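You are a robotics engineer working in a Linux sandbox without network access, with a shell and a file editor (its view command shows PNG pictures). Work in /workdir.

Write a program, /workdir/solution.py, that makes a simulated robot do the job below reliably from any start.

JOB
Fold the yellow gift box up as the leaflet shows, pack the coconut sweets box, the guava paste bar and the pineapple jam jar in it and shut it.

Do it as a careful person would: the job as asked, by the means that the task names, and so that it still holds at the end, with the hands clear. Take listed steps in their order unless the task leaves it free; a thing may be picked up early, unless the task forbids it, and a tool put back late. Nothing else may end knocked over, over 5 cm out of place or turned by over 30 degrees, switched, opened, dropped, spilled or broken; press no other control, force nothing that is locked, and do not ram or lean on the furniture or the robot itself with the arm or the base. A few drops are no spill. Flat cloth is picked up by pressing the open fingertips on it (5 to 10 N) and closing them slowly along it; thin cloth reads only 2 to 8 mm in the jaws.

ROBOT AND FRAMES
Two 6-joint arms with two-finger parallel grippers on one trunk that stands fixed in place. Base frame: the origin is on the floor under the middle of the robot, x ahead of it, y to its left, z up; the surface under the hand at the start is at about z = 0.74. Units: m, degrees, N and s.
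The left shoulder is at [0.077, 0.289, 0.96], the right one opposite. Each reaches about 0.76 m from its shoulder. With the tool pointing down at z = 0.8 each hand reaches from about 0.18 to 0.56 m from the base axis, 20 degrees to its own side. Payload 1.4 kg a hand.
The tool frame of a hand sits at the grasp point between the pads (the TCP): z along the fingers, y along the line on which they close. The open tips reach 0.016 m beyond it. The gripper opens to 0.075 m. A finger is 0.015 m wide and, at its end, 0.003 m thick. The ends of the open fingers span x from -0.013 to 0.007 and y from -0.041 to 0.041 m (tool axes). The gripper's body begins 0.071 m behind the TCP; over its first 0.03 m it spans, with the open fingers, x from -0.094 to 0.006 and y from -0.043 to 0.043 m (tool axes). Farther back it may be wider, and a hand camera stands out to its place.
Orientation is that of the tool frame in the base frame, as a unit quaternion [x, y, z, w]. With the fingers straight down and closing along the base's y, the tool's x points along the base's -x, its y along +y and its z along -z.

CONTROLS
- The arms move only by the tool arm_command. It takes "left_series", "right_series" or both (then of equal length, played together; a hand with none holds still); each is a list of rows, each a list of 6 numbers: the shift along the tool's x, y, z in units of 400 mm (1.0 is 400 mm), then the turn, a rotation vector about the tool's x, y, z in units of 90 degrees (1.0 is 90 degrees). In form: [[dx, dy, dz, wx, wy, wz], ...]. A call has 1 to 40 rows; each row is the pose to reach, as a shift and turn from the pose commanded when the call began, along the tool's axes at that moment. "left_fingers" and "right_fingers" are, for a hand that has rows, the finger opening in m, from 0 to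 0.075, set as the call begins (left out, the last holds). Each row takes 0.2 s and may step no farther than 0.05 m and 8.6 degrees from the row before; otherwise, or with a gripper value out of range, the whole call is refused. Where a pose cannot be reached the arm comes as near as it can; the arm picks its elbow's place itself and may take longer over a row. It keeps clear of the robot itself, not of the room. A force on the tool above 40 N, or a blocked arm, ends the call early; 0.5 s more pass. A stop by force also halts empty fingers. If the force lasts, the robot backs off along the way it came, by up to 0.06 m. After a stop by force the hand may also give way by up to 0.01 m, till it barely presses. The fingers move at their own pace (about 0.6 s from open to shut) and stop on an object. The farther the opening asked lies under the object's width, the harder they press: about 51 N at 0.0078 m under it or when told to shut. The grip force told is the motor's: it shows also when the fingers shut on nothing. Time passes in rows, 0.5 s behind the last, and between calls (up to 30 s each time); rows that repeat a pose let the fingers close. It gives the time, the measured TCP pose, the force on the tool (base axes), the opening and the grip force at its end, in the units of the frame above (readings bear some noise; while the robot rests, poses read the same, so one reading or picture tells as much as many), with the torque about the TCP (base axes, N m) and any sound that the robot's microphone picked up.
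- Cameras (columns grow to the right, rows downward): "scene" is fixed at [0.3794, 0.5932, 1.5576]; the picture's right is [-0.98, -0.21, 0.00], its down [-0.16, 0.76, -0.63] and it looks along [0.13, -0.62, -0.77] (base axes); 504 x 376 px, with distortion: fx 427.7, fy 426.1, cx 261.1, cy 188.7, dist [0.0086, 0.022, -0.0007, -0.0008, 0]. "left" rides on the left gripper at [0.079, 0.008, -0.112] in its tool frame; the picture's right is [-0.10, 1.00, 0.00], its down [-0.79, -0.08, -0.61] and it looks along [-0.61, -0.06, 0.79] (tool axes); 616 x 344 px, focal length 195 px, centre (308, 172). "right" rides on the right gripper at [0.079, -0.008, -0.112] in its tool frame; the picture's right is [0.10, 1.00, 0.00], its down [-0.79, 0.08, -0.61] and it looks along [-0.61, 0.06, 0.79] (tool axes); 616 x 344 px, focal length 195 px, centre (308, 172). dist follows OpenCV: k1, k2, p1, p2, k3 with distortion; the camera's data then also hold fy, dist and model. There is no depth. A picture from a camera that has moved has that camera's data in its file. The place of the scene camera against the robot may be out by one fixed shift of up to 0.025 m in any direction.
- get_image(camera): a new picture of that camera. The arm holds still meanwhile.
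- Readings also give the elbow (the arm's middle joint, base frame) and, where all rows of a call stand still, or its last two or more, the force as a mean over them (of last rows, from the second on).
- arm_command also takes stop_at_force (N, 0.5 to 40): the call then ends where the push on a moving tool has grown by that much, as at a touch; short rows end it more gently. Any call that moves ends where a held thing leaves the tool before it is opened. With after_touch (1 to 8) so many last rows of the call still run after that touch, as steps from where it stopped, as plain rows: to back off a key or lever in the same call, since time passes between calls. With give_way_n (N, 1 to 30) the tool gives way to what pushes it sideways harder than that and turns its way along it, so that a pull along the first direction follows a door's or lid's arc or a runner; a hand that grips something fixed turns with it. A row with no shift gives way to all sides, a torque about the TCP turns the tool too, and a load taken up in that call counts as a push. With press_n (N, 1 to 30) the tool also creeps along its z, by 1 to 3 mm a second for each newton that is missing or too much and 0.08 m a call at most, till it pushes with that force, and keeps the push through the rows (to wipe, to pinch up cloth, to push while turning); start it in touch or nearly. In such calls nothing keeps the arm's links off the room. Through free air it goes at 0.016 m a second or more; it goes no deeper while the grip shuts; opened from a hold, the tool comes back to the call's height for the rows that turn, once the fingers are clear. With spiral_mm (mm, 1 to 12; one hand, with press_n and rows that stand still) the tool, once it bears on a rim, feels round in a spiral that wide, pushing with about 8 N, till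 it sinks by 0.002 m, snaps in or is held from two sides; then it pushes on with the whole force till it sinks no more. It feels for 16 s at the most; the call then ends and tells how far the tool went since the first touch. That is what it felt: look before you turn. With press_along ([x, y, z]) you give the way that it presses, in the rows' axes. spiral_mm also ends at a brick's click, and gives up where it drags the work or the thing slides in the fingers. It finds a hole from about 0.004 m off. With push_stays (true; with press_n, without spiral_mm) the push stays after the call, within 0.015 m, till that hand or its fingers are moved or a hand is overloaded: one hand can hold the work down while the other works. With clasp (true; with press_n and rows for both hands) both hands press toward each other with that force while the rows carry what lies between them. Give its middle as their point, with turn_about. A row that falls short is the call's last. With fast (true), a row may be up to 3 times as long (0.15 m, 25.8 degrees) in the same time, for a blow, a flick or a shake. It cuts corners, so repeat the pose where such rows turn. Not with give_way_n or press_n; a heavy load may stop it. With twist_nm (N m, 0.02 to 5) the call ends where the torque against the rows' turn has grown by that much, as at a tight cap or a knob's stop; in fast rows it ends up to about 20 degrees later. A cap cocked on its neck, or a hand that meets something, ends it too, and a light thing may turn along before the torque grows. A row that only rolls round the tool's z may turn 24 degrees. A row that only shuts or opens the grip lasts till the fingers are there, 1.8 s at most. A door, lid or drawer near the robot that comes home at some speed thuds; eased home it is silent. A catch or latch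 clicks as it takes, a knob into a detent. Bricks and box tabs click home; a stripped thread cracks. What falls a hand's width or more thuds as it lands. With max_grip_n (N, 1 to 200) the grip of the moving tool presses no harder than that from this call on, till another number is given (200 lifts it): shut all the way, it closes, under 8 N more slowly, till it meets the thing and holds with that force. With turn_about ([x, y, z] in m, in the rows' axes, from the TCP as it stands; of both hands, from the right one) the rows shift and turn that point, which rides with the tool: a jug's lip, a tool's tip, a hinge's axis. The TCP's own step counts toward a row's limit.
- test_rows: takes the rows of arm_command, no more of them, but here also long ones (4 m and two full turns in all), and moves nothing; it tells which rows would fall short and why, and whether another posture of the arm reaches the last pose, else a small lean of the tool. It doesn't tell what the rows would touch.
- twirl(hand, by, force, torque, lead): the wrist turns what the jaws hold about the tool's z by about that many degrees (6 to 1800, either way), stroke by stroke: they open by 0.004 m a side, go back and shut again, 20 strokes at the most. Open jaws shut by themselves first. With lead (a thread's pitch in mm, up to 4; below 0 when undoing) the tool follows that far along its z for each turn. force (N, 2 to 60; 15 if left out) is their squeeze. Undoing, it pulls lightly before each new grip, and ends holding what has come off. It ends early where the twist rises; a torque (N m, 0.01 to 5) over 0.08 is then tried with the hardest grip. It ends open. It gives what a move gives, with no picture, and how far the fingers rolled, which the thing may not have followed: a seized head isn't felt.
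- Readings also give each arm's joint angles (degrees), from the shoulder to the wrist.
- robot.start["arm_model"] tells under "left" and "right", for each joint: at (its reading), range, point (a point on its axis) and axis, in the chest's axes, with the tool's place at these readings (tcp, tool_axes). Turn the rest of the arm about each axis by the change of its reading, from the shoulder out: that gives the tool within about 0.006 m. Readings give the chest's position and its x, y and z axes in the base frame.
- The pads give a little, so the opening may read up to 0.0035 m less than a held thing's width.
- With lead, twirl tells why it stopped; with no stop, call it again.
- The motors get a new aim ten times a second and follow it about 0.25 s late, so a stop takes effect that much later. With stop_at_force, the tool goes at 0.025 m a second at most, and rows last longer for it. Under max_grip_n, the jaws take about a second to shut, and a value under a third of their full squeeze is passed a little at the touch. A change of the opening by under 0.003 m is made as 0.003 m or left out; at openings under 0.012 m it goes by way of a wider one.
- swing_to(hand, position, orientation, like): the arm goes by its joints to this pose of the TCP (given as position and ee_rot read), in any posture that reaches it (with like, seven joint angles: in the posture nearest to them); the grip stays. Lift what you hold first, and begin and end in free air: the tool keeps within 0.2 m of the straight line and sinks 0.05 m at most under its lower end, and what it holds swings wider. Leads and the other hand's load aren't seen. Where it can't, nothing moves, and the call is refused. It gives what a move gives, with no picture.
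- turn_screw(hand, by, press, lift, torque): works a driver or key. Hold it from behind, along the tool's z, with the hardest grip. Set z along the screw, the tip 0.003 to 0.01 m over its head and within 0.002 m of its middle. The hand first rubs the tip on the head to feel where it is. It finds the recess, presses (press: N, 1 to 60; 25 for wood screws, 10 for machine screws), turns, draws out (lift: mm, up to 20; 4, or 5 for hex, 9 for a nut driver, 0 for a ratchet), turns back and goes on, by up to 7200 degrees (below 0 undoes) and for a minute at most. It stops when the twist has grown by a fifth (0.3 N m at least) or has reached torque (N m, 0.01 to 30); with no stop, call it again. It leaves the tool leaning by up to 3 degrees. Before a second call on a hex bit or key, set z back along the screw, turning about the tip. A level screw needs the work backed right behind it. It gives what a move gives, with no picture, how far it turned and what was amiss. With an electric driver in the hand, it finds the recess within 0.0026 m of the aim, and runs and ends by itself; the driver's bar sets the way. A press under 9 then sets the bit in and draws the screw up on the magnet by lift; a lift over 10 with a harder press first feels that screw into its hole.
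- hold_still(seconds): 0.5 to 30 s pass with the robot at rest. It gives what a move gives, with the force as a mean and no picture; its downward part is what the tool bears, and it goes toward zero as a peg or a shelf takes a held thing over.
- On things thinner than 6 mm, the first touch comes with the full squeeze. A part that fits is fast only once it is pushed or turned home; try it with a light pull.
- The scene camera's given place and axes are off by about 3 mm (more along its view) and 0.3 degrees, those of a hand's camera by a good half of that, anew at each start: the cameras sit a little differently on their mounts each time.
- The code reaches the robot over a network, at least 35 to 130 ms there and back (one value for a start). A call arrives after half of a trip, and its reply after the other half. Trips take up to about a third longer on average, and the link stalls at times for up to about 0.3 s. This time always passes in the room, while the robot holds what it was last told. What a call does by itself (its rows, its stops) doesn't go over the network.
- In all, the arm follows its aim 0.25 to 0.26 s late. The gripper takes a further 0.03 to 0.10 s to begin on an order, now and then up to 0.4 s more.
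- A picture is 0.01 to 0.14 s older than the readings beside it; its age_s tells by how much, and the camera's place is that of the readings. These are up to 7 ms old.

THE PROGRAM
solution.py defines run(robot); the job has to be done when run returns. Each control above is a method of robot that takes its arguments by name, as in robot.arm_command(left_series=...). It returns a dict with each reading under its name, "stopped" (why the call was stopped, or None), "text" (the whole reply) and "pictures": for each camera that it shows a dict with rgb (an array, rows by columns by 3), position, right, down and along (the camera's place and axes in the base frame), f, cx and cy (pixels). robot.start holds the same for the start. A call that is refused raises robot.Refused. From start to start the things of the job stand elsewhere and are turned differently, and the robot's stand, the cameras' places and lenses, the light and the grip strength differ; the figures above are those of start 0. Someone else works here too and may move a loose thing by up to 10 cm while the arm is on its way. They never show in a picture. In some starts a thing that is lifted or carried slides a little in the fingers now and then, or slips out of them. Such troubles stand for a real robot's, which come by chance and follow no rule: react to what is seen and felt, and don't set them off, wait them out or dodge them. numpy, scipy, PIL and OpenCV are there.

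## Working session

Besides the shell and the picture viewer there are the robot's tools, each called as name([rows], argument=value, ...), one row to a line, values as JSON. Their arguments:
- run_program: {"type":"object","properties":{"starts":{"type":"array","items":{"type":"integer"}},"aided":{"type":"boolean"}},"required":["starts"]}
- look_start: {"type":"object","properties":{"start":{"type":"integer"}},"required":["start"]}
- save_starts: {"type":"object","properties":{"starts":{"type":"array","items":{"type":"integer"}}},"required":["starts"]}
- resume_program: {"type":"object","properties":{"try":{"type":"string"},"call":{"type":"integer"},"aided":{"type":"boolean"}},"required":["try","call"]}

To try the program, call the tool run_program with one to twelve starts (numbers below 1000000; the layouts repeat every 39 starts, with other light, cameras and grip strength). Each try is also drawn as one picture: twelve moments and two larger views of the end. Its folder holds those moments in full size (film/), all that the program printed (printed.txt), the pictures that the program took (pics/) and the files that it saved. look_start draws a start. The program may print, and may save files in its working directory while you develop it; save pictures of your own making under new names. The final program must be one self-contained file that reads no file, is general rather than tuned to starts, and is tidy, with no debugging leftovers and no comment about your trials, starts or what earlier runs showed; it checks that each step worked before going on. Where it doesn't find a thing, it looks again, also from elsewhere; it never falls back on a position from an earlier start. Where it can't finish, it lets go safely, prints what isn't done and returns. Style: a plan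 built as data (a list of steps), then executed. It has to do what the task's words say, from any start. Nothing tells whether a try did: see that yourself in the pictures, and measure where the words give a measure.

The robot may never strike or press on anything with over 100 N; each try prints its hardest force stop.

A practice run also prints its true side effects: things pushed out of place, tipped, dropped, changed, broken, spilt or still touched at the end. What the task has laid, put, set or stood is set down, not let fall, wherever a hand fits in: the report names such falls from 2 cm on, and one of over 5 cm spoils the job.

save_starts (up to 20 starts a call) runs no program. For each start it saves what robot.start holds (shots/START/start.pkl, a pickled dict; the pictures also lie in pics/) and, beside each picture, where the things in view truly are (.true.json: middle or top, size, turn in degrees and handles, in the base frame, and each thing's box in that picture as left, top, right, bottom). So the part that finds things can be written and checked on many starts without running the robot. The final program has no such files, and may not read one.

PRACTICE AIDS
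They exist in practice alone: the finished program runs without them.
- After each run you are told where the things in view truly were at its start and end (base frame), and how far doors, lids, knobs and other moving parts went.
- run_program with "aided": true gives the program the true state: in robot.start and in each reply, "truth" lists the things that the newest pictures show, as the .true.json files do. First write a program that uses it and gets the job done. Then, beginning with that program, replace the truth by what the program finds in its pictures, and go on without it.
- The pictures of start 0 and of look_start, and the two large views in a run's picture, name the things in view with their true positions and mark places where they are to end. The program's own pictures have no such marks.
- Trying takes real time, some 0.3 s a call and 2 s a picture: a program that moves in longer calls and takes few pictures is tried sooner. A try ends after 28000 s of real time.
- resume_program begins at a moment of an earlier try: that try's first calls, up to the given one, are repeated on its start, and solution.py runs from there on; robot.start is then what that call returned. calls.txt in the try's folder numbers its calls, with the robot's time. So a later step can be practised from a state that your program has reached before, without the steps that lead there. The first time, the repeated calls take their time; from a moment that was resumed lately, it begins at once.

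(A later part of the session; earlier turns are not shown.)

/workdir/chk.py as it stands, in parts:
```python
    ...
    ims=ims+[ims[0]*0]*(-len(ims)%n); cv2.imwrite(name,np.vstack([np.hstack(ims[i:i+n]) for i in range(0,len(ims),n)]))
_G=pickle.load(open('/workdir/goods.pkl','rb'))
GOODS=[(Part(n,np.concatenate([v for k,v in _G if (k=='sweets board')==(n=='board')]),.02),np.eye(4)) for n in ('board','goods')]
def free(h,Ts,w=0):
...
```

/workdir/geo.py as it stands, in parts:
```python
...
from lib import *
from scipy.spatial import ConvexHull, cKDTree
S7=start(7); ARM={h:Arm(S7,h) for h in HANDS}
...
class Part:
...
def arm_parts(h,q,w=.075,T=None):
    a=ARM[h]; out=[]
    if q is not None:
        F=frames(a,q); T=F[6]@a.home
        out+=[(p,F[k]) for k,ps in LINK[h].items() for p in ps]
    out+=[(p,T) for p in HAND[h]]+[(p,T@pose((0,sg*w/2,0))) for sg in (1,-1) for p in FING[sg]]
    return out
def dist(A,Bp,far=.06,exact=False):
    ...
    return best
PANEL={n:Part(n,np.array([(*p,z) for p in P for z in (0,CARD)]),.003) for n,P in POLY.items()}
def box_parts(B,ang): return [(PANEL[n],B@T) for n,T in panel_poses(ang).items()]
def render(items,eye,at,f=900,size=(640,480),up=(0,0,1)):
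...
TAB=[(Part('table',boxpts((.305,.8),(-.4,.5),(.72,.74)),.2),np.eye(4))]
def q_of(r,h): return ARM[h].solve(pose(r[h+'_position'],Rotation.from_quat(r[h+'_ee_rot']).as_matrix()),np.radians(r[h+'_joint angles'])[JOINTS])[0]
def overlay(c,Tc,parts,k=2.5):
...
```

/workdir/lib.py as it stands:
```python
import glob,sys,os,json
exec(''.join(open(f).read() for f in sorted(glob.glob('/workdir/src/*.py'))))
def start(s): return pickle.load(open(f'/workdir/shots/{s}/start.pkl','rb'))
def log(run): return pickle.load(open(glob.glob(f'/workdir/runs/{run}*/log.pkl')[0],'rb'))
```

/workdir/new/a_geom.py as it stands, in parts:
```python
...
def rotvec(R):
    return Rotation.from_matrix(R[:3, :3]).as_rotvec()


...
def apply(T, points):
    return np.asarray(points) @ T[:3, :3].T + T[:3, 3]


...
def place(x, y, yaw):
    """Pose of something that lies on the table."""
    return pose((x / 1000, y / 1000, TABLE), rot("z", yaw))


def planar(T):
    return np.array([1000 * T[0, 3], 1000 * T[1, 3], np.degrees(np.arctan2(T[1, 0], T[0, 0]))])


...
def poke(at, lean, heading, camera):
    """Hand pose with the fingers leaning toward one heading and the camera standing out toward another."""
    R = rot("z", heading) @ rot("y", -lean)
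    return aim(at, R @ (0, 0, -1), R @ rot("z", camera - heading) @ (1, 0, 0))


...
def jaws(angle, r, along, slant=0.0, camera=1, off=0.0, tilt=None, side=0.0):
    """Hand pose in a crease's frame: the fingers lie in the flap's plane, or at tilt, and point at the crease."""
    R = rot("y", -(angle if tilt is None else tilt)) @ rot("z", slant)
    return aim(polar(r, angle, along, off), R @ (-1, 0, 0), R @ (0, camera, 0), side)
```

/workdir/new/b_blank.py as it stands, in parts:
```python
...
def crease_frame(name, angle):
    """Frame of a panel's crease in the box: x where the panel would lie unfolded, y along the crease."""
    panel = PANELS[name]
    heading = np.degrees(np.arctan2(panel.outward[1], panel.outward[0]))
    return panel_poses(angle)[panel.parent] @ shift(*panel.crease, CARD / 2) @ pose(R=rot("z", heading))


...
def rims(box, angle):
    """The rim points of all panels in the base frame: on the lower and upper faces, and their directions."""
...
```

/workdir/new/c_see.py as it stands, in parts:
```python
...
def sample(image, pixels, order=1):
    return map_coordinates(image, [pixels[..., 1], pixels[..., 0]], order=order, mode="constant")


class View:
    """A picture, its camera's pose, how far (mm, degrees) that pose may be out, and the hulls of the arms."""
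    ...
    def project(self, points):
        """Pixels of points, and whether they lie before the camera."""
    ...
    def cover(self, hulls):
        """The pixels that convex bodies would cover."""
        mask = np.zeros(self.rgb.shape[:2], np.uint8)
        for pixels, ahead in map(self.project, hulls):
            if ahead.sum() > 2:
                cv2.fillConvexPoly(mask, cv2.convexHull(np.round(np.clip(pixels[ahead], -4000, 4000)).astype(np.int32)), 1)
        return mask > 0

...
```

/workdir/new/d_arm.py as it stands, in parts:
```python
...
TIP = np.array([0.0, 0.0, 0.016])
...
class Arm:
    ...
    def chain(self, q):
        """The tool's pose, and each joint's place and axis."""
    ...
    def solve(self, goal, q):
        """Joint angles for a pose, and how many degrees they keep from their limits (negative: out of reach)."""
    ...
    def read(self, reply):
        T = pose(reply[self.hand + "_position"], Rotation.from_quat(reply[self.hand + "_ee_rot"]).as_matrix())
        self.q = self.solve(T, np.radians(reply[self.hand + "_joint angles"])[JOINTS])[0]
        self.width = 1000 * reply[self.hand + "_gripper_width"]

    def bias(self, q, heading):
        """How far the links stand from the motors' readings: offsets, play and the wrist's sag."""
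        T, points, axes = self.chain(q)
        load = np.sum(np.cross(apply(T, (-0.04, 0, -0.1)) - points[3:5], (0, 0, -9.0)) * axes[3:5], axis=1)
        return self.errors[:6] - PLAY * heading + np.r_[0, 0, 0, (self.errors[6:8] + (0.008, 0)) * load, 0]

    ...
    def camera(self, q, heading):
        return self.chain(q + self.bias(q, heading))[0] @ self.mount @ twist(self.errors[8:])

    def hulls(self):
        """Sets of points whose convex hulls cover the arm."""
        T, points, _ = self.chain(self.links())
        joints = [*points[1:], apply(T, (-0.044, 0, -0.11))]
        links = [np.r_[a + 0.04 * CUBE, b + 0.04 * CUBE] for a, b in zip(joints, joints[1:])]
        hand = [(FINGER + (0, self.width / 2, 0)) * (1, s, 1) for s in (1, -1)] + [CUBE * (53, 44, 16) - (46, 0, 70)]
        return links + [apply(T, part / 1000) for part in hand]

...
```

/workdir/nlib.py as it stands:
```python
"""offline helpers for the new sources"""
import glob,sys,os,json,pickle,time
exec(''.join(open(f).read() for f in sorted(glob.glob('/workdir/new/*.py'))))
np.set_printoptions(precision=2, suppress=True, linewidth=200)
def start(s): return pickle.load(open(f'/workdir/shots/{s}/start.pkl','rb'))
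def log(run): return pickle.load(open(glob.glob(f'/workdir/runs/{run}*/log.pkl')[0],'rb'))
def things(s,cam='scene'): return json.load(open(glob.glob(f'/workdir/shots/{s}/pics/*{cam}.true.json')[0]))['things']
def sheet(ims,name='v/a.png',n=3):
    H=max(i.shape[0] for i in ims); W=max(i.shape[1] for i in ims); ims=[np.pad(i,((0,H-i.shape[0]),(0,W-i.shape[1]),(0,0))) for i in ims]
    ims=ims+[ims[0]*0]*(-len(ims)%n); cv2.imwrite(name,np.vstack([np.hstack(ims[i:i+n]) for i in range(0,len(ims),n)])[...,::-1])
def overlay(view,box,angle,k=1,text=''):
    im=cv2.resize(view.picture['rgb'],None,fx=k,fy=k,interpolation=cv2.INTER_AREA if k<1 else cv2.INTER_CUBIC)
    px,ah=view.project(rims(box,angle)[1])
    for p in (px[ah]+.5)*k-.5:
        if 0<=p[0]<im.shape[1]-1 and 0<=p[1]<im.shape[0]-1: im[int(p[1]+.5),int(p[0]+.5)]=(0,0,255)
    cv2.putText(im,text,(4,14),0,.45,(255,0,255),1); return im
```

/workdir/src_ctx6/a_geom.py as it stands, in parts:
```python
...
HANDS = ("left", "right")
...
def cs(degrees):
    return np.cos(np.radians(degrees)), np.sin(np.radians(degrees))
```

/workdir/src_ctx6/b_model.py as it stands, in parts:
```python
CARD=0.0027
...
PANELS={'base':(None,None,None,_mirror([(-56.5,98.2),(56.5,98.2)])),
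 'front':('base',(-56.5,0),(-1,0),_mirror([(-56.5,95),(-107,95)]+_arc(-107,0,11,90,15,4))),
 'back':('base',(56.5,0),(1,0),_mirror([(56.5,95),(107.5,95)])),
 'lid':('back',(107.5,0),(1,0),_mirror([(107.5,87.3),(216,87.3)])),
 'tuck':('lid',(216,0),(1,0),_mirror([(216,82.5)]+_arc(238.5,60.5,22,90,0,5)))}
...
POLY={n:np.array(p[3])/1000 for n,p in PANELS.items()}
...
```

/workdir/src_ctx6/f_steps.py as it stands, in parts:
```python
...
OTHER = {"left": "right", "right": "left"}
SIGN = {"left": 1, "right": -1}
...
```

View /workdir/v/a.png

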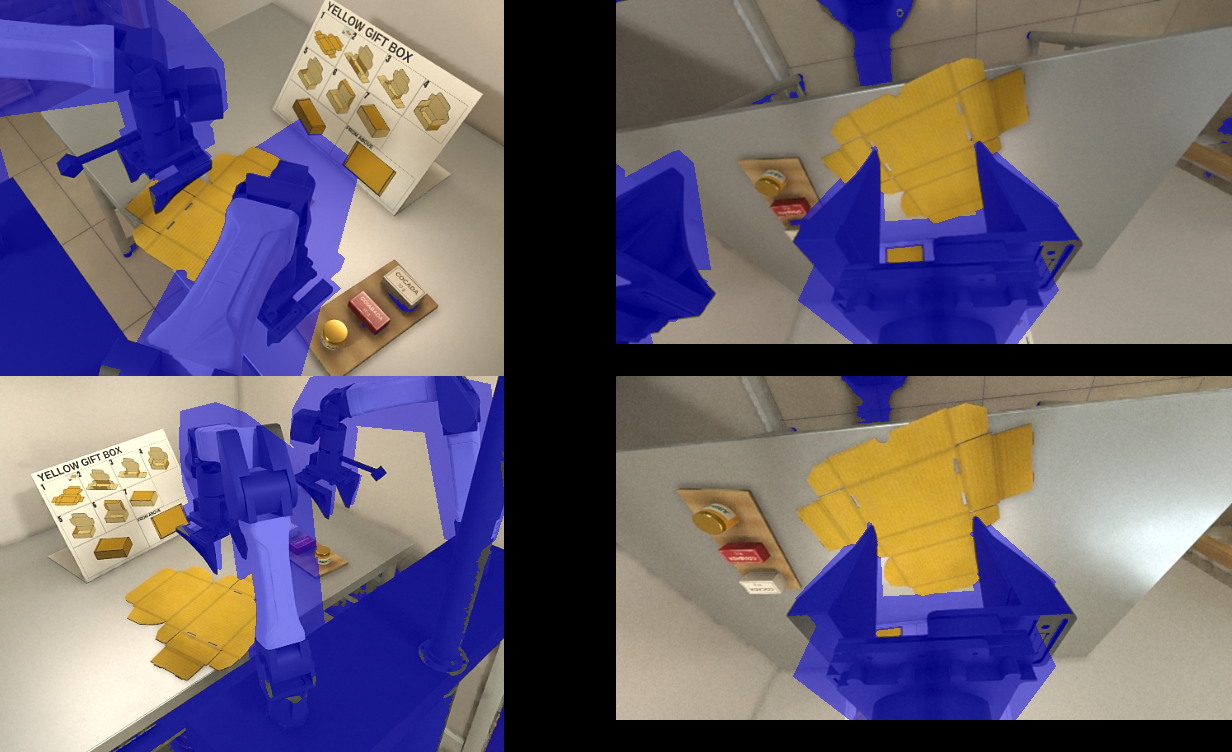

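```bash
cd /workdir && cat > ngeo.py <<'E'
"""offline collision model for the new sources"""
from nlib import *
src=open('/workdir/geo.py').read()
src=src[src.index('from scipy.spatial import'):src.index('def q_of')].replace("(*p,z) for p in P for z in (0,CARD)]),.003) for n,P in POLY.items()","(*p,z) for p in P.outline for z in (0,CARD)])/1000,.003) for n,P in PANELS.items()")
src=src.replace('def cyl','def cyl').replace('HAND=','HANDP=').replace('HAND[h]','HANDP[h]')
exec(src)
_G=pickle.load(open('/workdir/goods.pkl','rb'))
GOODP=[(Part(n,np.concatenate([v for k,v in _G if (k=='sweets board')==(n=='board')]),.02),np.eye(4)) for n in ('board','goods')]
def verts(P): return np.concatenate([apply(U,p.V) for p,U in P])
def bodyx(P):
    V=np.concatenate([apply(U,p.P) for p,U in P]); return V[V[:,2]<.88,0].min(initial=1)
def lowest(parts): return min(apply(U,p.V)[:,2].min() if p.name!='finger' else 9 for p,U in parts)
def ik(h,T):
    a=ARM[h]; r=a.solve(T,a.q0)
    return r if r[1]>0 else max(r,a.solve(T,np.radians([30*SIGN[h],50,60,40,90,0])),key=lambda x:x[1])
def draw(P,B,ang,eye=(-.1,-.5,.45),f=800,size=(500,380)):
    at=B[:3,3]+[0,0,.07]
    return render([(TAB,(200,200,200)),(box_parts(B,ang),(240,190,40))]+[(P[h],(110,110,150) if h=='left' else (110,150,110)) for h in P],at+B[:3,:3]@eye,at,f=f,size=size)
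E
cat > v3.py <<'E'
from ngeo import *
rng=np.random.default_rng(1)
W={h:[] for h in HANDS}
for run in ('028','031','036','044','049','051','052','054','056','065','066','067'):
    for e in log(run):
        if e['name']=='arm_command' and 'arm' in e:
            for h in HANDS:
                if e['r'][h+'_position'][2]<.93 and e['r'][h+'_position'][1]*SIGN[h]<.28 and not (h=='right' and abs(e['r'][h+'_position'][1]+.23)<.02): W[h].append(e['arm'][h]['q'])
for h in HANDS:
    Q=np.array(W[h]); k=[0]
    for _ in range(39): k.append(np.argmax(np.min(norm(Q[:,None]-Q[k],axis=2),1)))
    W[h]=Q[k]; print(h,len(Q),np.degrees(Q.min(0)).round(),np.degrees(Q.max(0)).round())
B0=place(450,105,0); c=S7['pictures']['left']
def jac(f,h):
    a=ARM[h]; a.errors=np.zeros(14); f0=f(a); J=[]
    for i in range(14):
        a.errors=np.eye(14)[i]*1e-4; J.append((f(a)-f0)/1e-4)
    a.errors=np.zeros(14); return np.array(J).T
def meas(h,q):
    a=ARM[h]; C0=a.camera(q,0); K=a.mount
    def f(a,B=np.eye(4)):
        D=K@inv(C0)@inv(B)@a.camera(q,0)@inv(K); return np.r_[D[:3,3]/.001,rotvec(D)/.003]
    J=np.zeros((6,31)); o=14*(h=='right'); J[:,o:o+14]=jac(f,h)
    for i,d in enumerate(np.eye(3)): J[:,28+i]=(f(a,place(*(planar(B0)+d*.1))@inv(B0))-f(a))/.1
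    return J
G=[]
for h in HANDS:
    for q in W[h]:
        J=np.zeros((3,31)); o=14*(h=='right'); J[:,o:o+14]=jac(lambda a:apply(a.chain(q+a.bias(q,0))[0],TIP)*1000,h)
        p=apply(ARM[h].chain(q)[0],TIP)-B0[:3,3]; J[0,28]=J[1,29]=-1; J[:2,30]=-np.radians(1000)*np.array([-p[1],p[0]]); G.append(J)
G=np.array(G); M=np.einsum('nij,nik->jk',G,G)/len(G)
C={h:[] for h in HANDS}; blanks=[rims(place(*p),{})[0][::6] for p in ((400,50,-30),(500,160,30),(400,160,0),(500,50,0))]
for h in HANDS:
    a=ARM[h]
    while len(C[h])<260:
        p=(rng.integers(30,58)*10,rng.integers(10,36)*10 if h=='left' else rng.integers(-18,10)*10,rng.integers(81,93)*10+(h=='right')*20,rng.integers(1,15)*5,rng.integers(-12,7)*10*SIGN[h],rng.integers(-17,19)*10)
        T=poke(p[:3],*p[3:]); q,m=ik(h,T)
        if m<14: continue
        P=arm_parts(h,q); V=verts(P)
        if bodyx(P)<.2 or V[:,1].min()<-.44 or V[:,2].min()<.80 or V[:,0].max()>.66: continue
        v=View.__new__(View); v.picture=c; v.rgb=c['rgb']; v.T=T@a.mount; a.q=q; cov=v.cover(a.hulls()[5:]); vis=[]
        for b in blanks:
            px,ah=v.project(b); vis.append(np.mean(ah&(sample(~cov,px,0)>0)))
        if min(vis)<.42: continue
        J=meas(h,q); C[h].append((p,q,J.T@J,V,P))
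sig=np.r_[np.radians([.7,1,1,2,2,2,.7,.5]),[.002]*3,[.003]*3]; I0=np.diag(np.r_[sig,sig,30,30,5]**-2.)
cost=lambda I: np.sqrt(np.trace(M@inv(I)))
def clear(a,b): return dist(a[4],b[4],far=.06)[0]>=.06
for N in (6,):
    S=[[None,None] for _ in range(N)]
    for it in range(3):
        for i in range(N):
            for j,h in enumerate(HANDS):
                S[i][j]=None; I=I0+sum(x[2] for s in S for x in s if x)
                for k in np.argsort([cost(I+x[2]) for x in C[h]]):
                    o=S[i][1-j]
                    if (o is None or clear(C[h][k],o)) and not any(C[h][k] is x for s in S for x in s): S[i][j]=C[h][k]; break
        print(N,cost(I0+sum(x[2] for s in S for x in s)))
    for s in S: print(s[0][0],s[1][0],np.degrees(s[0][1]).round(),np.degrees(s[1][1]).round())
    I=I0+sum(x[2] for s in S for x in s); print(np.sqrt(np.einsum('nij,jk,nik->n',G,inv(I),G)).round(1))
I=I0.copy()
for (u,v,z,lean,heading,roll) in ((20,130,100,10,-20,-40),(-40,110,60,20,-20,40),(90,110,70,15,-30,-50),(-20,120,70,35,-30,0)):
    for h,s in SIGN.items():
        hd=heading*s+(s<0)*20; J=meas(h,ik(h,poke((450+u,105+s*v,740+z),lean+(s<0)*10,hd,hd+180+roll*s))[0]); I+=J.T@J
print('old',cost(I))
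E
time python3 v3.py 2>&1 | sed 's/np.int64//g'
```

```text
left 191 [ -20.  -21.   61.  -55.   31. -105.] [ 55.  71. 173.  89. 150.  96.]
right 271 [  4.  -4.  29. -79.  32. -93.] [ 63.  84. 145.  68. 136.  70.]
6 0.9983631846917344
6 0.9574174694367205
6 0.9574174694367205
((430), (140), (900), (50), (50), (140)) ((530), (-90), (880), (65), (90), (-120)) [ 43.  41.  79.  64. 140.   5.] [  7.  53.  64.  49.  26. -44.]
((310), (190), (860), (20), (-40), (-90)) ((490), (90), (900), (25), (10), (120)) [  8. -12. 146.  29.  79.  99.] [ 42.  51.  49.  58. 103. 100.]
((400), (110), (850), (55), (-110), (-100)) ((360), (-100), (880), (60), (-40), (-50)) [ 3. 48. 92. 62. 38. 73.] [ 62.  40. 102.  58. 148. -56.]
((360), (130), (870), (50), (-10), (60)) ((510), (-40), (910), (70), (100), (110)) [ 52.   1. 153. -15. 121. -80.] [ 9. 64. 56. 63. 20. 77.]
((490), (330), (880), (65), (-40), (150)) ((520), (20), (890), (65), (60), (-60)) [-22.  18. 126.  -9.  37. -28.] [ 30.  30. 116. -27.  63. -74.]
((470), (170), (920), (5), (30), (60)) ((400), (10), (840), (70), (30), (160)) [ 25.  31.  75.  70.  94. -95.] [ 43.  28. 147. -64. 102.  54.]
[0.9 1.2 0.9 0.9 0.8 1.1 1.1 1.  0.9 1.  1.  1.1 1.  0.9 0.9 1.1 0.9 1.1 1.  1.2 1.  1.1 0.9 0.9 0.9 1.1 0.9 1.  1.1 0.8 0.8 0.9 0.9 0.9 0.9 1.  1.  1.1 1.1 1.1 0.9 1.  0.9 1.  0.9 0.9 0.9 1.1 1.
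 0.8 0.9 0.9 1.1 0.9 0.9 0.9 0.9 0.9 1.  0.9 0.9 0.9 1.  0.9 1.  0.8 0.9 1.  0.9 0.9 0.9 0.9 0.9 0.8 0.9 0.9 0.8 0.9 0.9 0.9]
old 2.3510750435450487
real	0m18.173s
user	0m17.818s
sys	0m0.167s
```

```bash
cd /workdir && cat > v4.py <<'E'
from ngeo import *
import itertools
Lp=[(430,140,900,50,50,140),(310,190,860,20,-40,-90),(400,110,850,55,-110,-100),(360,130,870,50,-10,60),(490,330,880,65,-40,150),(470,170,920,5,30,60)]
Rp=[(530,-90,880,65,90,-120),(490,90,900,25,10,120),(360,-100,880,60,-40,-50),(510,-40,910,70,100,110),(520,20,890,65,60,-60),(400,10,840,70,30,160)]
Q=[{h:ik(h,poke(p[:3],*p[3:]))[0] for h,p in zip(HANDS,pp)} for pp in zip(Lp,Rp)]
st=np.array([[start(s)[h+'_position'] for h in HANDS] for s in range(39)]); print(st.min(0),st.max(0))
Q+=[{h:ARM[h].q0 for h in HANDS},{h:ik(h,poke((330,330 if h=='left' else -230,930),15,-20*SIGN[h],180-20*SIGN[h]))[0] for h in HANDS}]
D={}
for i,j in itertools.combinations(range(8),2):
    r=[]
    for s in np.linspace(0,1,7):
        P={h:arm_parts(h,Q[i][h]+s*(Q[j][h]-Q[i][h])) for h in HANDS}; V=np.r_[verts(P['left']),verts(P['right'])]
        r.append((dist(P['left'],P['right'],far=.07)[0],V[:,2].min()-.77,min(bodyx(P[h]) for h in HANDS)-.15,V[:,1].min()+.5,.7-V[:,0].max()))
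    D[i,j]=D[j,i]=(np.min(r,0)*1000,max(np.abs(Q[i][h]-Q[j][h]).max() for h in HANDS))
R=[]
for o in itertools.permutations(range(6)):
    k=[6,*o,7]; d=[D[a,b] for a,b in zip(k,k[1:])]; R.append((round(min(x[0].min() for x in d)),-round(np.degrees(sum(x[1] for x in d))),o,np.min([x[0] for x in d],0).round()))
R.sort(key=lambda r:r[:2],reverse=True); [print(r) for r in R[:5]]
E
time python3 v4.py
```

```text
[[ 0.25  0.05  0.95]
 [ 0.28 -0.23  0.95]] [[ 0.36  0.17  1.02]
 [ 0.37 -0.12  1.02]]
(6, -866, (2, 1, 5, 4, 0, 3), array([  6.,  18.,  74., 169.,  46.]))
(6, -887, (2, 1, 3, 0, 4, 5), array([  6.,  18.,  14., 169.,  46.]))
(6, -894, (2, 1, 5, 4, 3, 0), array([  6.,  18.,  74., 169.,  46.]))
(6, -898, (2, 1, 0, 3, 4, 5), array([  6.,  18.,  74., 169.,  46.]))
(6, -912, (3, 0, 4, 5, 1, 2), array([  6.,  18.,  74., 169.,  46.]))
real	0m1.891s
user	0m1.635s
sys	0m0.231s
```

```bash
cd /workdir && python3 - <<'E'
s=open('v3.py').read()
s=s.replace("rng.integers(10,36)*10 if h=='left' else rng.integers(-18,10)*10,rng.integers(81,93)*10+(h=='right')*20","rng.integers(2,36)*10 if h=='left' else rng.integers(-18,18)*10,rng.integers(84,93)*10+(h=='right')*20")
s=s.replace("V[:,2].min()<.80 or V[:,0].max()>.66: continue","V[:,2].min()<.825 or V[:,0].max()>.63 or dist(P,PK[OTHER[h]],far=.07)[0]<.07: continue")
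s=s.replace("C={h:[]","QP={h:ik(h,poke((330,340 if h=='left' else -230,930),15,-20*SIGN[h],180-20*SIGN[h]))[0] for h in HANDS}; PK={h:arm_parts(h,QP[h]) for h in HANDS}\nC={h:[]")
s=s.replace("def clear(a,b): return dist(a[4],b[4],far=.06)[0]>=.06","def clear(a,b): return True")
s=s[:s.index("    for s in S: print")]+'''
import itertools
for j,h in enumerate(HANDS):
    Q=[s[j][1] for s in S]+[QP[h]]; D={}
    for a,b in itertools.combinations(range(7),2):
        r=[]
        for s in np.linspace(0,1,7):
            P=arm_parts(h,Q[a]+s*(Q[b]-Q[a])); V=verts(P); r.append((dist(P,PK[OTHER[h]],far=.07)[0],V[:,2].min()-.77,bodyx(P)-.15,V[:,1].min()+.5,.7-V[:,0].max()))
        D[a,b]=D[b,a]=(np.min(r,0)*1000,np.abs(Q[a]-Q[b]).max())
    R=[]
    for o in itertools.permutations(range(6)):
        k=[6,*o,6]; d=[D[a,b] for a,b in zip(k,k[1:])]; R.append((min(50,round(min(x[0].min() for x in d))),-round(np.degrees(sum(x[1] for x in d))),o,np.min([x[0] for x in d],0).round()))
    r=max(R,key=lambda r:r[:2]); print(r); print(h,[tuple(map(int,S[i][j][0])) for i in r[2]])
'''
open('v3.py','w').write(s)
E
time python3 v3.py
```

```text
left 191 [ -20.  -21.   61.  -55.   31. -105.] [ 55.  71. 173.  89. 150.  96.]
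right 271 [  4.  -4.  29. -79.  32. -93.] [ 63.  84. 145.  68. 136.  70.]
6 0.9802363903801284
6 0.9451836767657213
6 0.9451836767657213
(50, -594, (2, 0, 4, 1, 3, 5), array([ 58.,  53., 102., 409.,  72.]))
left [(330, 230, 920, 30, -40, 70), (350, 150, 880, 60, 40, 120), (550, 60, 870, 25, 30, -110), (430, 140, 920, 60, -20, -100), (460, 110, 910, 50, -100, 180), (330, 260, 890, 65, -80, -80)]
(50, -765, (4, 1, 0, 3, 2, 5), array([ 69.,  51.,  57., 169.,  78.]))
right [(380, -20, 890, 65, -30, -170), (360, -70, 900, 60, -40, -50), (480, 100, 920, 25, 50, -30), (400, 70, 870, 70, 30, 160), (410, -130, 890, 60, 80, -70), (440, 80, 930, 50, 110, 150)]
real	0m25.482s
user	0m25.149s
sys	0m0.141s
```

```bash
cd /workdir && cat > v5.py <<'E'
from ngeo import *
import itertools
def poses(B,v,slant,cam):
    H=B@crease_frame('front',{})
    P=lambda r,z,t,w:(H@jaws(0,r,-v,slant,cam,-z,90+t,-cam*w/2),w)
    return [P(-9,50,-14,72),P(-9,2,-14,72),P(-4,2,45,55),P(-4,15,10,60),(H@jaws(65,18,-v,slant,cam),60),(H@jaws(100,22,-v,slant,cam),3),(H@jaws(55,70,-v,slant,cam),40)]
for yaw in (-40,-30,-20,-10,0,10,20,30,40):
  for h in HANDS:
    R=[]
    for v,slant,cam in itertools.product((-60,-30,30,60),(-30,-15,0,15,30),(1,-1)):
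        m=[]
        for y in (70,150):
            c,s=cs(yaw); B=place(324+47.5*c+v*s,y,yaw); Ps=poses(B,v,slant,cam); r=[ik(h,T) for T,w in Ps]; m.append(min(x[1] for x in r))
        if min(m)<-3: continue
        P=[arm_parts(h,x[0],w/1000) for x,(T,w) in zip(r,Ps)]
        R.append((round(min(m)),v,slant,cam,round(min(map(bodyx,P))*1000),round(min(map(lowest,P))*1000-740)))
    print(yaw,h[0],sorted(R,reverse=True)[:6])
E
time python3 v5.py
```

```text
-40 l [(1, 60, 15, 1, 138, 40), (1, 30, 30, -1, 132, -4), (0, 60, 0, 1, 185, 43), (-2, 60, -15, 1, 213, 23), (-2, 30, 15, 1, 138, 40), (-2, 30, 0, -1, 152, 43)]
-40 r [(44, -60, 30, 1, 146, 34), (39, -30, 30, 1, 146, 34)]
-30 l [(1, 60, 30, -1, 137, -4), (1, 60, -15, 1, 211, 23), (1, 60, -30, 1, 229, -4), (1, 30, -30, 1, 229, -4), (0, 60, 0, 1, 190, 43), (-1, 60, 15, 1, 144, 40)]
-30 r [(40, -30, 30, 1, 157, 34), (39, -60, 30, 1, 157, 34), (36, 30, 30, 1, 157, 34), (31, -60, 15, 1, 163, 40), (15, -30, 15, 1, 163, 40)]
-20 l [(7, -30, -30, 1, 211, -4), (6, 30, -30, 1, 211, -4), (6, -60, -30, 1, 211, -4), (5, 60, -15, 1, 198, 23), (5, 60, -30, 1, 211, -4), (3, 30, -15, 1, 198, 23)]
-20 r [(38, 30, 30, 1, 173, 34), (36, -30, 30, 1, 173, 34), (36, -60, 30, 1, 173, 34), (26, 60, 30, 1, 173, 34), (20, -60, 15, 1, 175, 40)]
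-10 l [(5, -60, -30, -1, 162, 34), (4, 60, -30, 1, 198, -4), (4, 30, -30, 1, 198, -4), (4, -30, -30, 1, 198, -4), (4, -60, -30, 1, 198, -4), (2, -30, -30, -1, 162, 34)]
-10 r [(36, -30, 30, 1, 172, 34), (36, -60, 30, 1, 172, 34), (11, 30, 30, 1, 172, 34)]
0 l [(10, -60, -30, -1, 166, 34), (6, -30, -15, -1, 169, 40), (5, 30, -15, -1, 169, 40), (4, -30, -30, -1, 166, 34), (3, -60, -15, -1, 169, 40), (2, 60, 0, -1, 182, 43)]
0 r [(19, -60, 30, 1, 166, 34), (14, -30, 30, 1, 166, 34)]
10 l [(16, -30, -15, -1, 181, 40), (16, -60, -30, -1, 172, 34), (14, -60, -15, -1, 181, 40), (13, 30, -15, -1, 181, 40), (10, -30, -30, -1, 172, 34), (7, 60, -15, -1, 181, 40)]
10 r []
20 l [(26, -60, -15, -1, 175, 40), (25, -30, -15, -1, 175, 40), (24, -60, -30, -1, 173, 34), (22, 30, -15, -1, 175, 40), (18, -30, -30, -1, 173, 34), (16, 60, -15, -1, 175, 40)]
20 r [(-2, -60, 30, -1, 211, -4)]
30 l [(38, -60, -15, -1, 163, 40), (36, -30, -15, -1, 163, 40), (31, 30, -15, -1, 163, 40), (30, -60, -30, -1, 157, 34), (26, 60, -15, -1, 163, 40), (25, -30, -30, -1, 157, 34)]
30 r []
40 l [(41, -30, -15, -1, 156, 40), (41, -60, -15, -1, 156, 40), (38, 30, -15, -1, 156, 40), (35, -60, -30, -1, 146, 34), (34, 60, -15, -1, 156, 40), (30, -30, -30, -1, 146, 34)]
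40 r []
real	0m56.566s
user	0m55.682s
sys	0m0.142s
```

```bash
cd /workdir && grep -h -E "pinch|shut|grip " runs/0[2-6]*/printed.txt | cut -c1-110 | awk '!s[$0]++' | tail -32; cat e18.py e26.py e27.py e28.py e30.py e34.py 2>/dev/null | head -90; python3 - <<'E'
from nlib import *
for e in log('051'):
    if e['name']=='arm_command' and e['kw'].get('left_fingers')==0: print(e['n'],e['r']['left_gripper_width'],e['r']['left_grip_force'],end='; ')
E
```

```text
137 ('shut', [[88, 2], [99, 2]]) box+0,+0,+0 front=87 back=82 fearL=90 bearL=90 outerL=90 topL=62 innerL=115
141 ('shut', [[88, 7], [97, 6]]) box+0,-2,+0 front=87 back=82 fearL=90 bearL=90 outerL=90 topL=66 innerL=114
141 ('shut', [[76, 15], [99, 14]]) box+0,-1,+0 front=87 back=86 fearL=89 bearL=89 outerL=89 topL=98 innerL=61 
181 shut l(-16,96,18)e(-8,1,-4)w9 r(-17,-96,8)e(-2,-1,-8)w0 box+0,+0,+0 front=88 fearL=90 bearL=90 outerL=90 t
183 shut l(-17,97,18)e(-9,4,-4)w9 r(-17,-92,8)e(-2,3,-8)w9 box+0,+1,+0 front=88 fearL=90 bearL=90 outerL=90 to
202 grip r(78,-277,25)e(0,1,-2)w44 box+0,+0,+0 fearL=90 outerL=90 topL=83 innerL=96 fearR=90 bearR=90 outerR=9
211 grip r(-19,-251,18)e(-2,2,-3)w36 box+0,+0,+0 front=89 outerL=90 topL=83 innerL=96 fearR=90 bearR=90 outerR
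219 grip r(-95,-220,29)e(-3,0,-2)w42 box+0,+0,+0 front=89 outerL=90 topL=83 fearR=90 bearR=90 outerR=90 topR=8
227 pinch r(-59,-58,30)e(-2,0,-2)w3 box+0,+0,+0 front=89 back=89 lid=4 fearL=90 outerL=90 topL=83 innerL=96 ou
243 pinch l(-59,59,30)e(-2,1,-2)w3 box+0,+0,+0 front=89 back=91 lid=11 bearL=90 outerL=90 topL=83 innerL=96 wi
260 pinch l(18,-1,176)e(-4,-1,-8)w2 box+16,+0,-2 z2 t1 front=89 back=91 lid=21 tuck=11 outerL=90 topL=83 inner
229 pinch r(41,-48,153)e(-1,0,1)w2 box+0,+0,+0 front=89 back=90 lid=9 topL=83 innerL=96 fearR=90 topR=80 inner
251 pinch l(36,49,149)e(-1,1,-3)w2 box+0,+0,+0 front=89 back=91 lid=10 fearL=90 outerL=90 topL=83 innerL=96 wi
269 pinch l(44,20,185)e(-1,0,-2)w2 box+0,+0,+0 front=90 back=90 lid=4 fearL=90 outerL=90 topL=83 innerL=96 win
277 pinch l(37,35,184)e(-2,0,-3)w2 box+1,+1,-1 front=91 back=91 lid=7 tuck=6 topL=84 wingL=86 fearR=90 topR=81
273 pinch r(35,-49,150)e(-1,-1,-1)w2 box+0,+0,+0 front=90 back=91 lid=10 topL=83 innerL=96 wingL=86 outerR=90 
285 pinch r(40,-30,183)e(-3,-2,-4)w2 box+0,+0,+0 front=90 back=90 lid=6 tuck=12 outerL=90 topL=84 innerL=97 wi
285 pinch r(40,-31,186)e(-2,-3,-5)w2 box+0,+0,+0 front=90 back=90 lid=5 tuck=13 outerL=90 topL=84 innerL=97 wi
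285 pinch r(39,-31,189)e(-3,-3,-5)w2 box+0,+0,+0 front=90 back=90 lid=5 tuck=12 fearL=90 outerL=90 topL=84 inn
318 shut l(-24,21,76)e(36,-4,22)w62 box-64,+11,+1 z4 t4 front=90 back=89 tuck=103 outerL=90 topL=84 innerL=95 
MARK shut 321
320 shut l(59,20,141)e(0,0,0)w62 box+3,+0,+0 front=90 back=89 lid=6 tuck=69 outerL=90 topL=84 innerL=96 wingL=
MARK shut 324
    close_lid(J,'left'); J.look('left'); J.wait(20); J.note('later'); J.mark('shut')
320 shut l(-16,19,70)e(43,-6,22)w62 box-16,+1,+1 front=90 back=92 lid=35 tuck=81 outerL=90 topL=84 innerL=95 w
319 shut l(-14,19,79)e(45,-6,31)w65 box+24,-5,+1 front=90 back=90 lid=56 tuck=62 outerL=90 topL=84 innerL=96 w
285 pinch r(40,-30,189)e(-3,-2,-5)w2 box+0,+0,+0 front=90 back=90 lid=5 tuck=13 fearL=90 outerL=90 topL=84 inn
311 shut l(-54,23,51)e(5,-2,2)w62 box+19,-7,-2 front=90 back=92 lid=86 tuck=44 outerL=90 topL=84 innerL=96 win
MARK shut 315
285 pinch r(39,-31,187)e(-3,-3,-7)w2 box+0,+0,+0 front=90 back=90 lid=5 tuck=12 fearL=90 outerL=90 topL=84 inn
MARK shut 319
MARK shut 320
def run(robot):
    X=Lab(robot,'031_start7','turned'); rig=X.rig; L,R=rig.arm['left'],rig.arm['right']
    try:
        B=X.B=place(388,255,-90); a=46; rig.resync(*HANDS)
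        P=lambda B,a,r=23: B@hinge('front')@jaws(a,r,25,0,1)
        H=B@hinge('back')
        W=lambda p,lean=55: H@poke(p,lean,180,-90)
        rig.move(left=lift(35)@P(B,a-19),right=W((235,0,60)),fingers={'right':0})
        rig.move(right=W((230,0,15)),hold=1); rig.move(right=W((190,0,6)),step=.012,hold=1)
        rig.move(left=P(B,a-6),step=.01,hold=1); rig.move(fingers={'left':.016},hold=2)
        rig.move(left=P(B,a-4,70),step=.012); X.see('let go',cam='right')
        D=lambda z,lean=40: B@poke((-20,0,z),lean,0,-90)
        rig.move(left=[D(70),D(20)],fingers={'left':0},hold=2); rig.move(left=D(3),step=.008); rig.move(left=[D(3)]*2,push={'left':(0,0,-9)})
        B=X.see('held',cam='right'); X.mark('held'); H=B@hinge('back')
        E=lambda f: polar(200,f)+(-16,0,-19)
        rig.move(right=[W(p) for p in (E(15),E(30),polar(175,45),polar(165,60),(72,0,70),(45,0,36),(25,0,35))],step=.015); X.rep('','left','right')
        def bend(t,lean,F=2.5):
            rig.move(right=W(polar(40,t,0,4),lean),push={'right':H[:3,:3]@polar(0,t,0,-F)},step=.008,hold=1)
        for dwell in (0,30,90):
            for t,lean in ((80,55),(100,55),(120,50),(142,48)): bend(t,lean); X.rep(t,'left','right')
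            insist(rig,'right'); X.rep('insist','right')
            for k in range(dwell//30): X.wait(30)
            X.rep('dwell','right')
            for t,lean,F in ((120,50,2),(100,55,1),(60,55,0)): bend(t,lean,F)
            X.rep('rest')
            if dwell==0: X.mark('b0')
        rig.move(right=W((70,0,40)));rig.move(left=D(3),push={'left':Z0}); rig.move(left=D(70,45)@pose((0,0,-.03)))
        X.see('done',cam='left'); X.mark('back')
    finally: X.spy.save()
def run(robot):
    with Dev(robot,'049_start7','pressed') as J:
        J.rig.resync(*HANDS); take_side(J,'L'); leave_front(J,'right'); J.note('front free'); carry(J,'left',place(435,212,5)); J.move('left',J.at_front('left'),push=(0,0,-3),hold=1); J.look('right'); J.mark('sidehold')
        J.do(fold_ear,'bearR'); J.do(fold_ear,'fearR'); J.look('right'); J.do(raise_side,'R'); J.do(roll_side,'R')
        leave_side(J,'R'); J.look('right'); J.mark('walls')
def run(robot):
    with Dev(robot,'051_start7','walls') as J:
        press_side(J,'R'); park(J,'right'); carry(J,'left',place(420,45,22)); leave_side(J,'L'); park(J,'left'); J.look('scene'); J.mark('ready')
        for n in GOODS: pack(J,n); J.look('right')
        J.mark('packed')
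def run(robot):
    with Dev(robot,'052_start7','packed') as J:
        J.angle.update(front=89,back=89,lid=4)
        J.move('right',tool((360,-20,1010),35,30)); J.look('right')
        hold_lid(J,'right',place(400,30,3)); J.look('right'); J.mark('heldR')
        fold_wing(J,'L'); J.look('left'); park(J,'left'); leave_lid(J,'right'); J.look('right'); park(J,'right'); J.mark('wingL')
        J.move('left',tool((360,100,1010),35,-30))
        hold_lid(J,'left',place(400,30,0)); J.look('left'); J.mark('heldL')
        fold_wing(J,'R'); J.look('right'); park(J,'right'); J.mark('wingR')
        J.move('left',J.at_front('left'),push=NO_PUSH,hold=1)
        fold_tuck(J); J.look('left'); J.mark('tuck')
def run(robot):
    with Dev(robot,'056_start7','held') as J:
        fold_tuck(J); J.look('right'); J.mark('tuck')
def run(robot):
    with Dev(robot,'066_start7','entered') as J:
        finish(J,'left'); J.wait(20); J.note('later'); J.mark('shut')
151 0.0088 35.7; 
```

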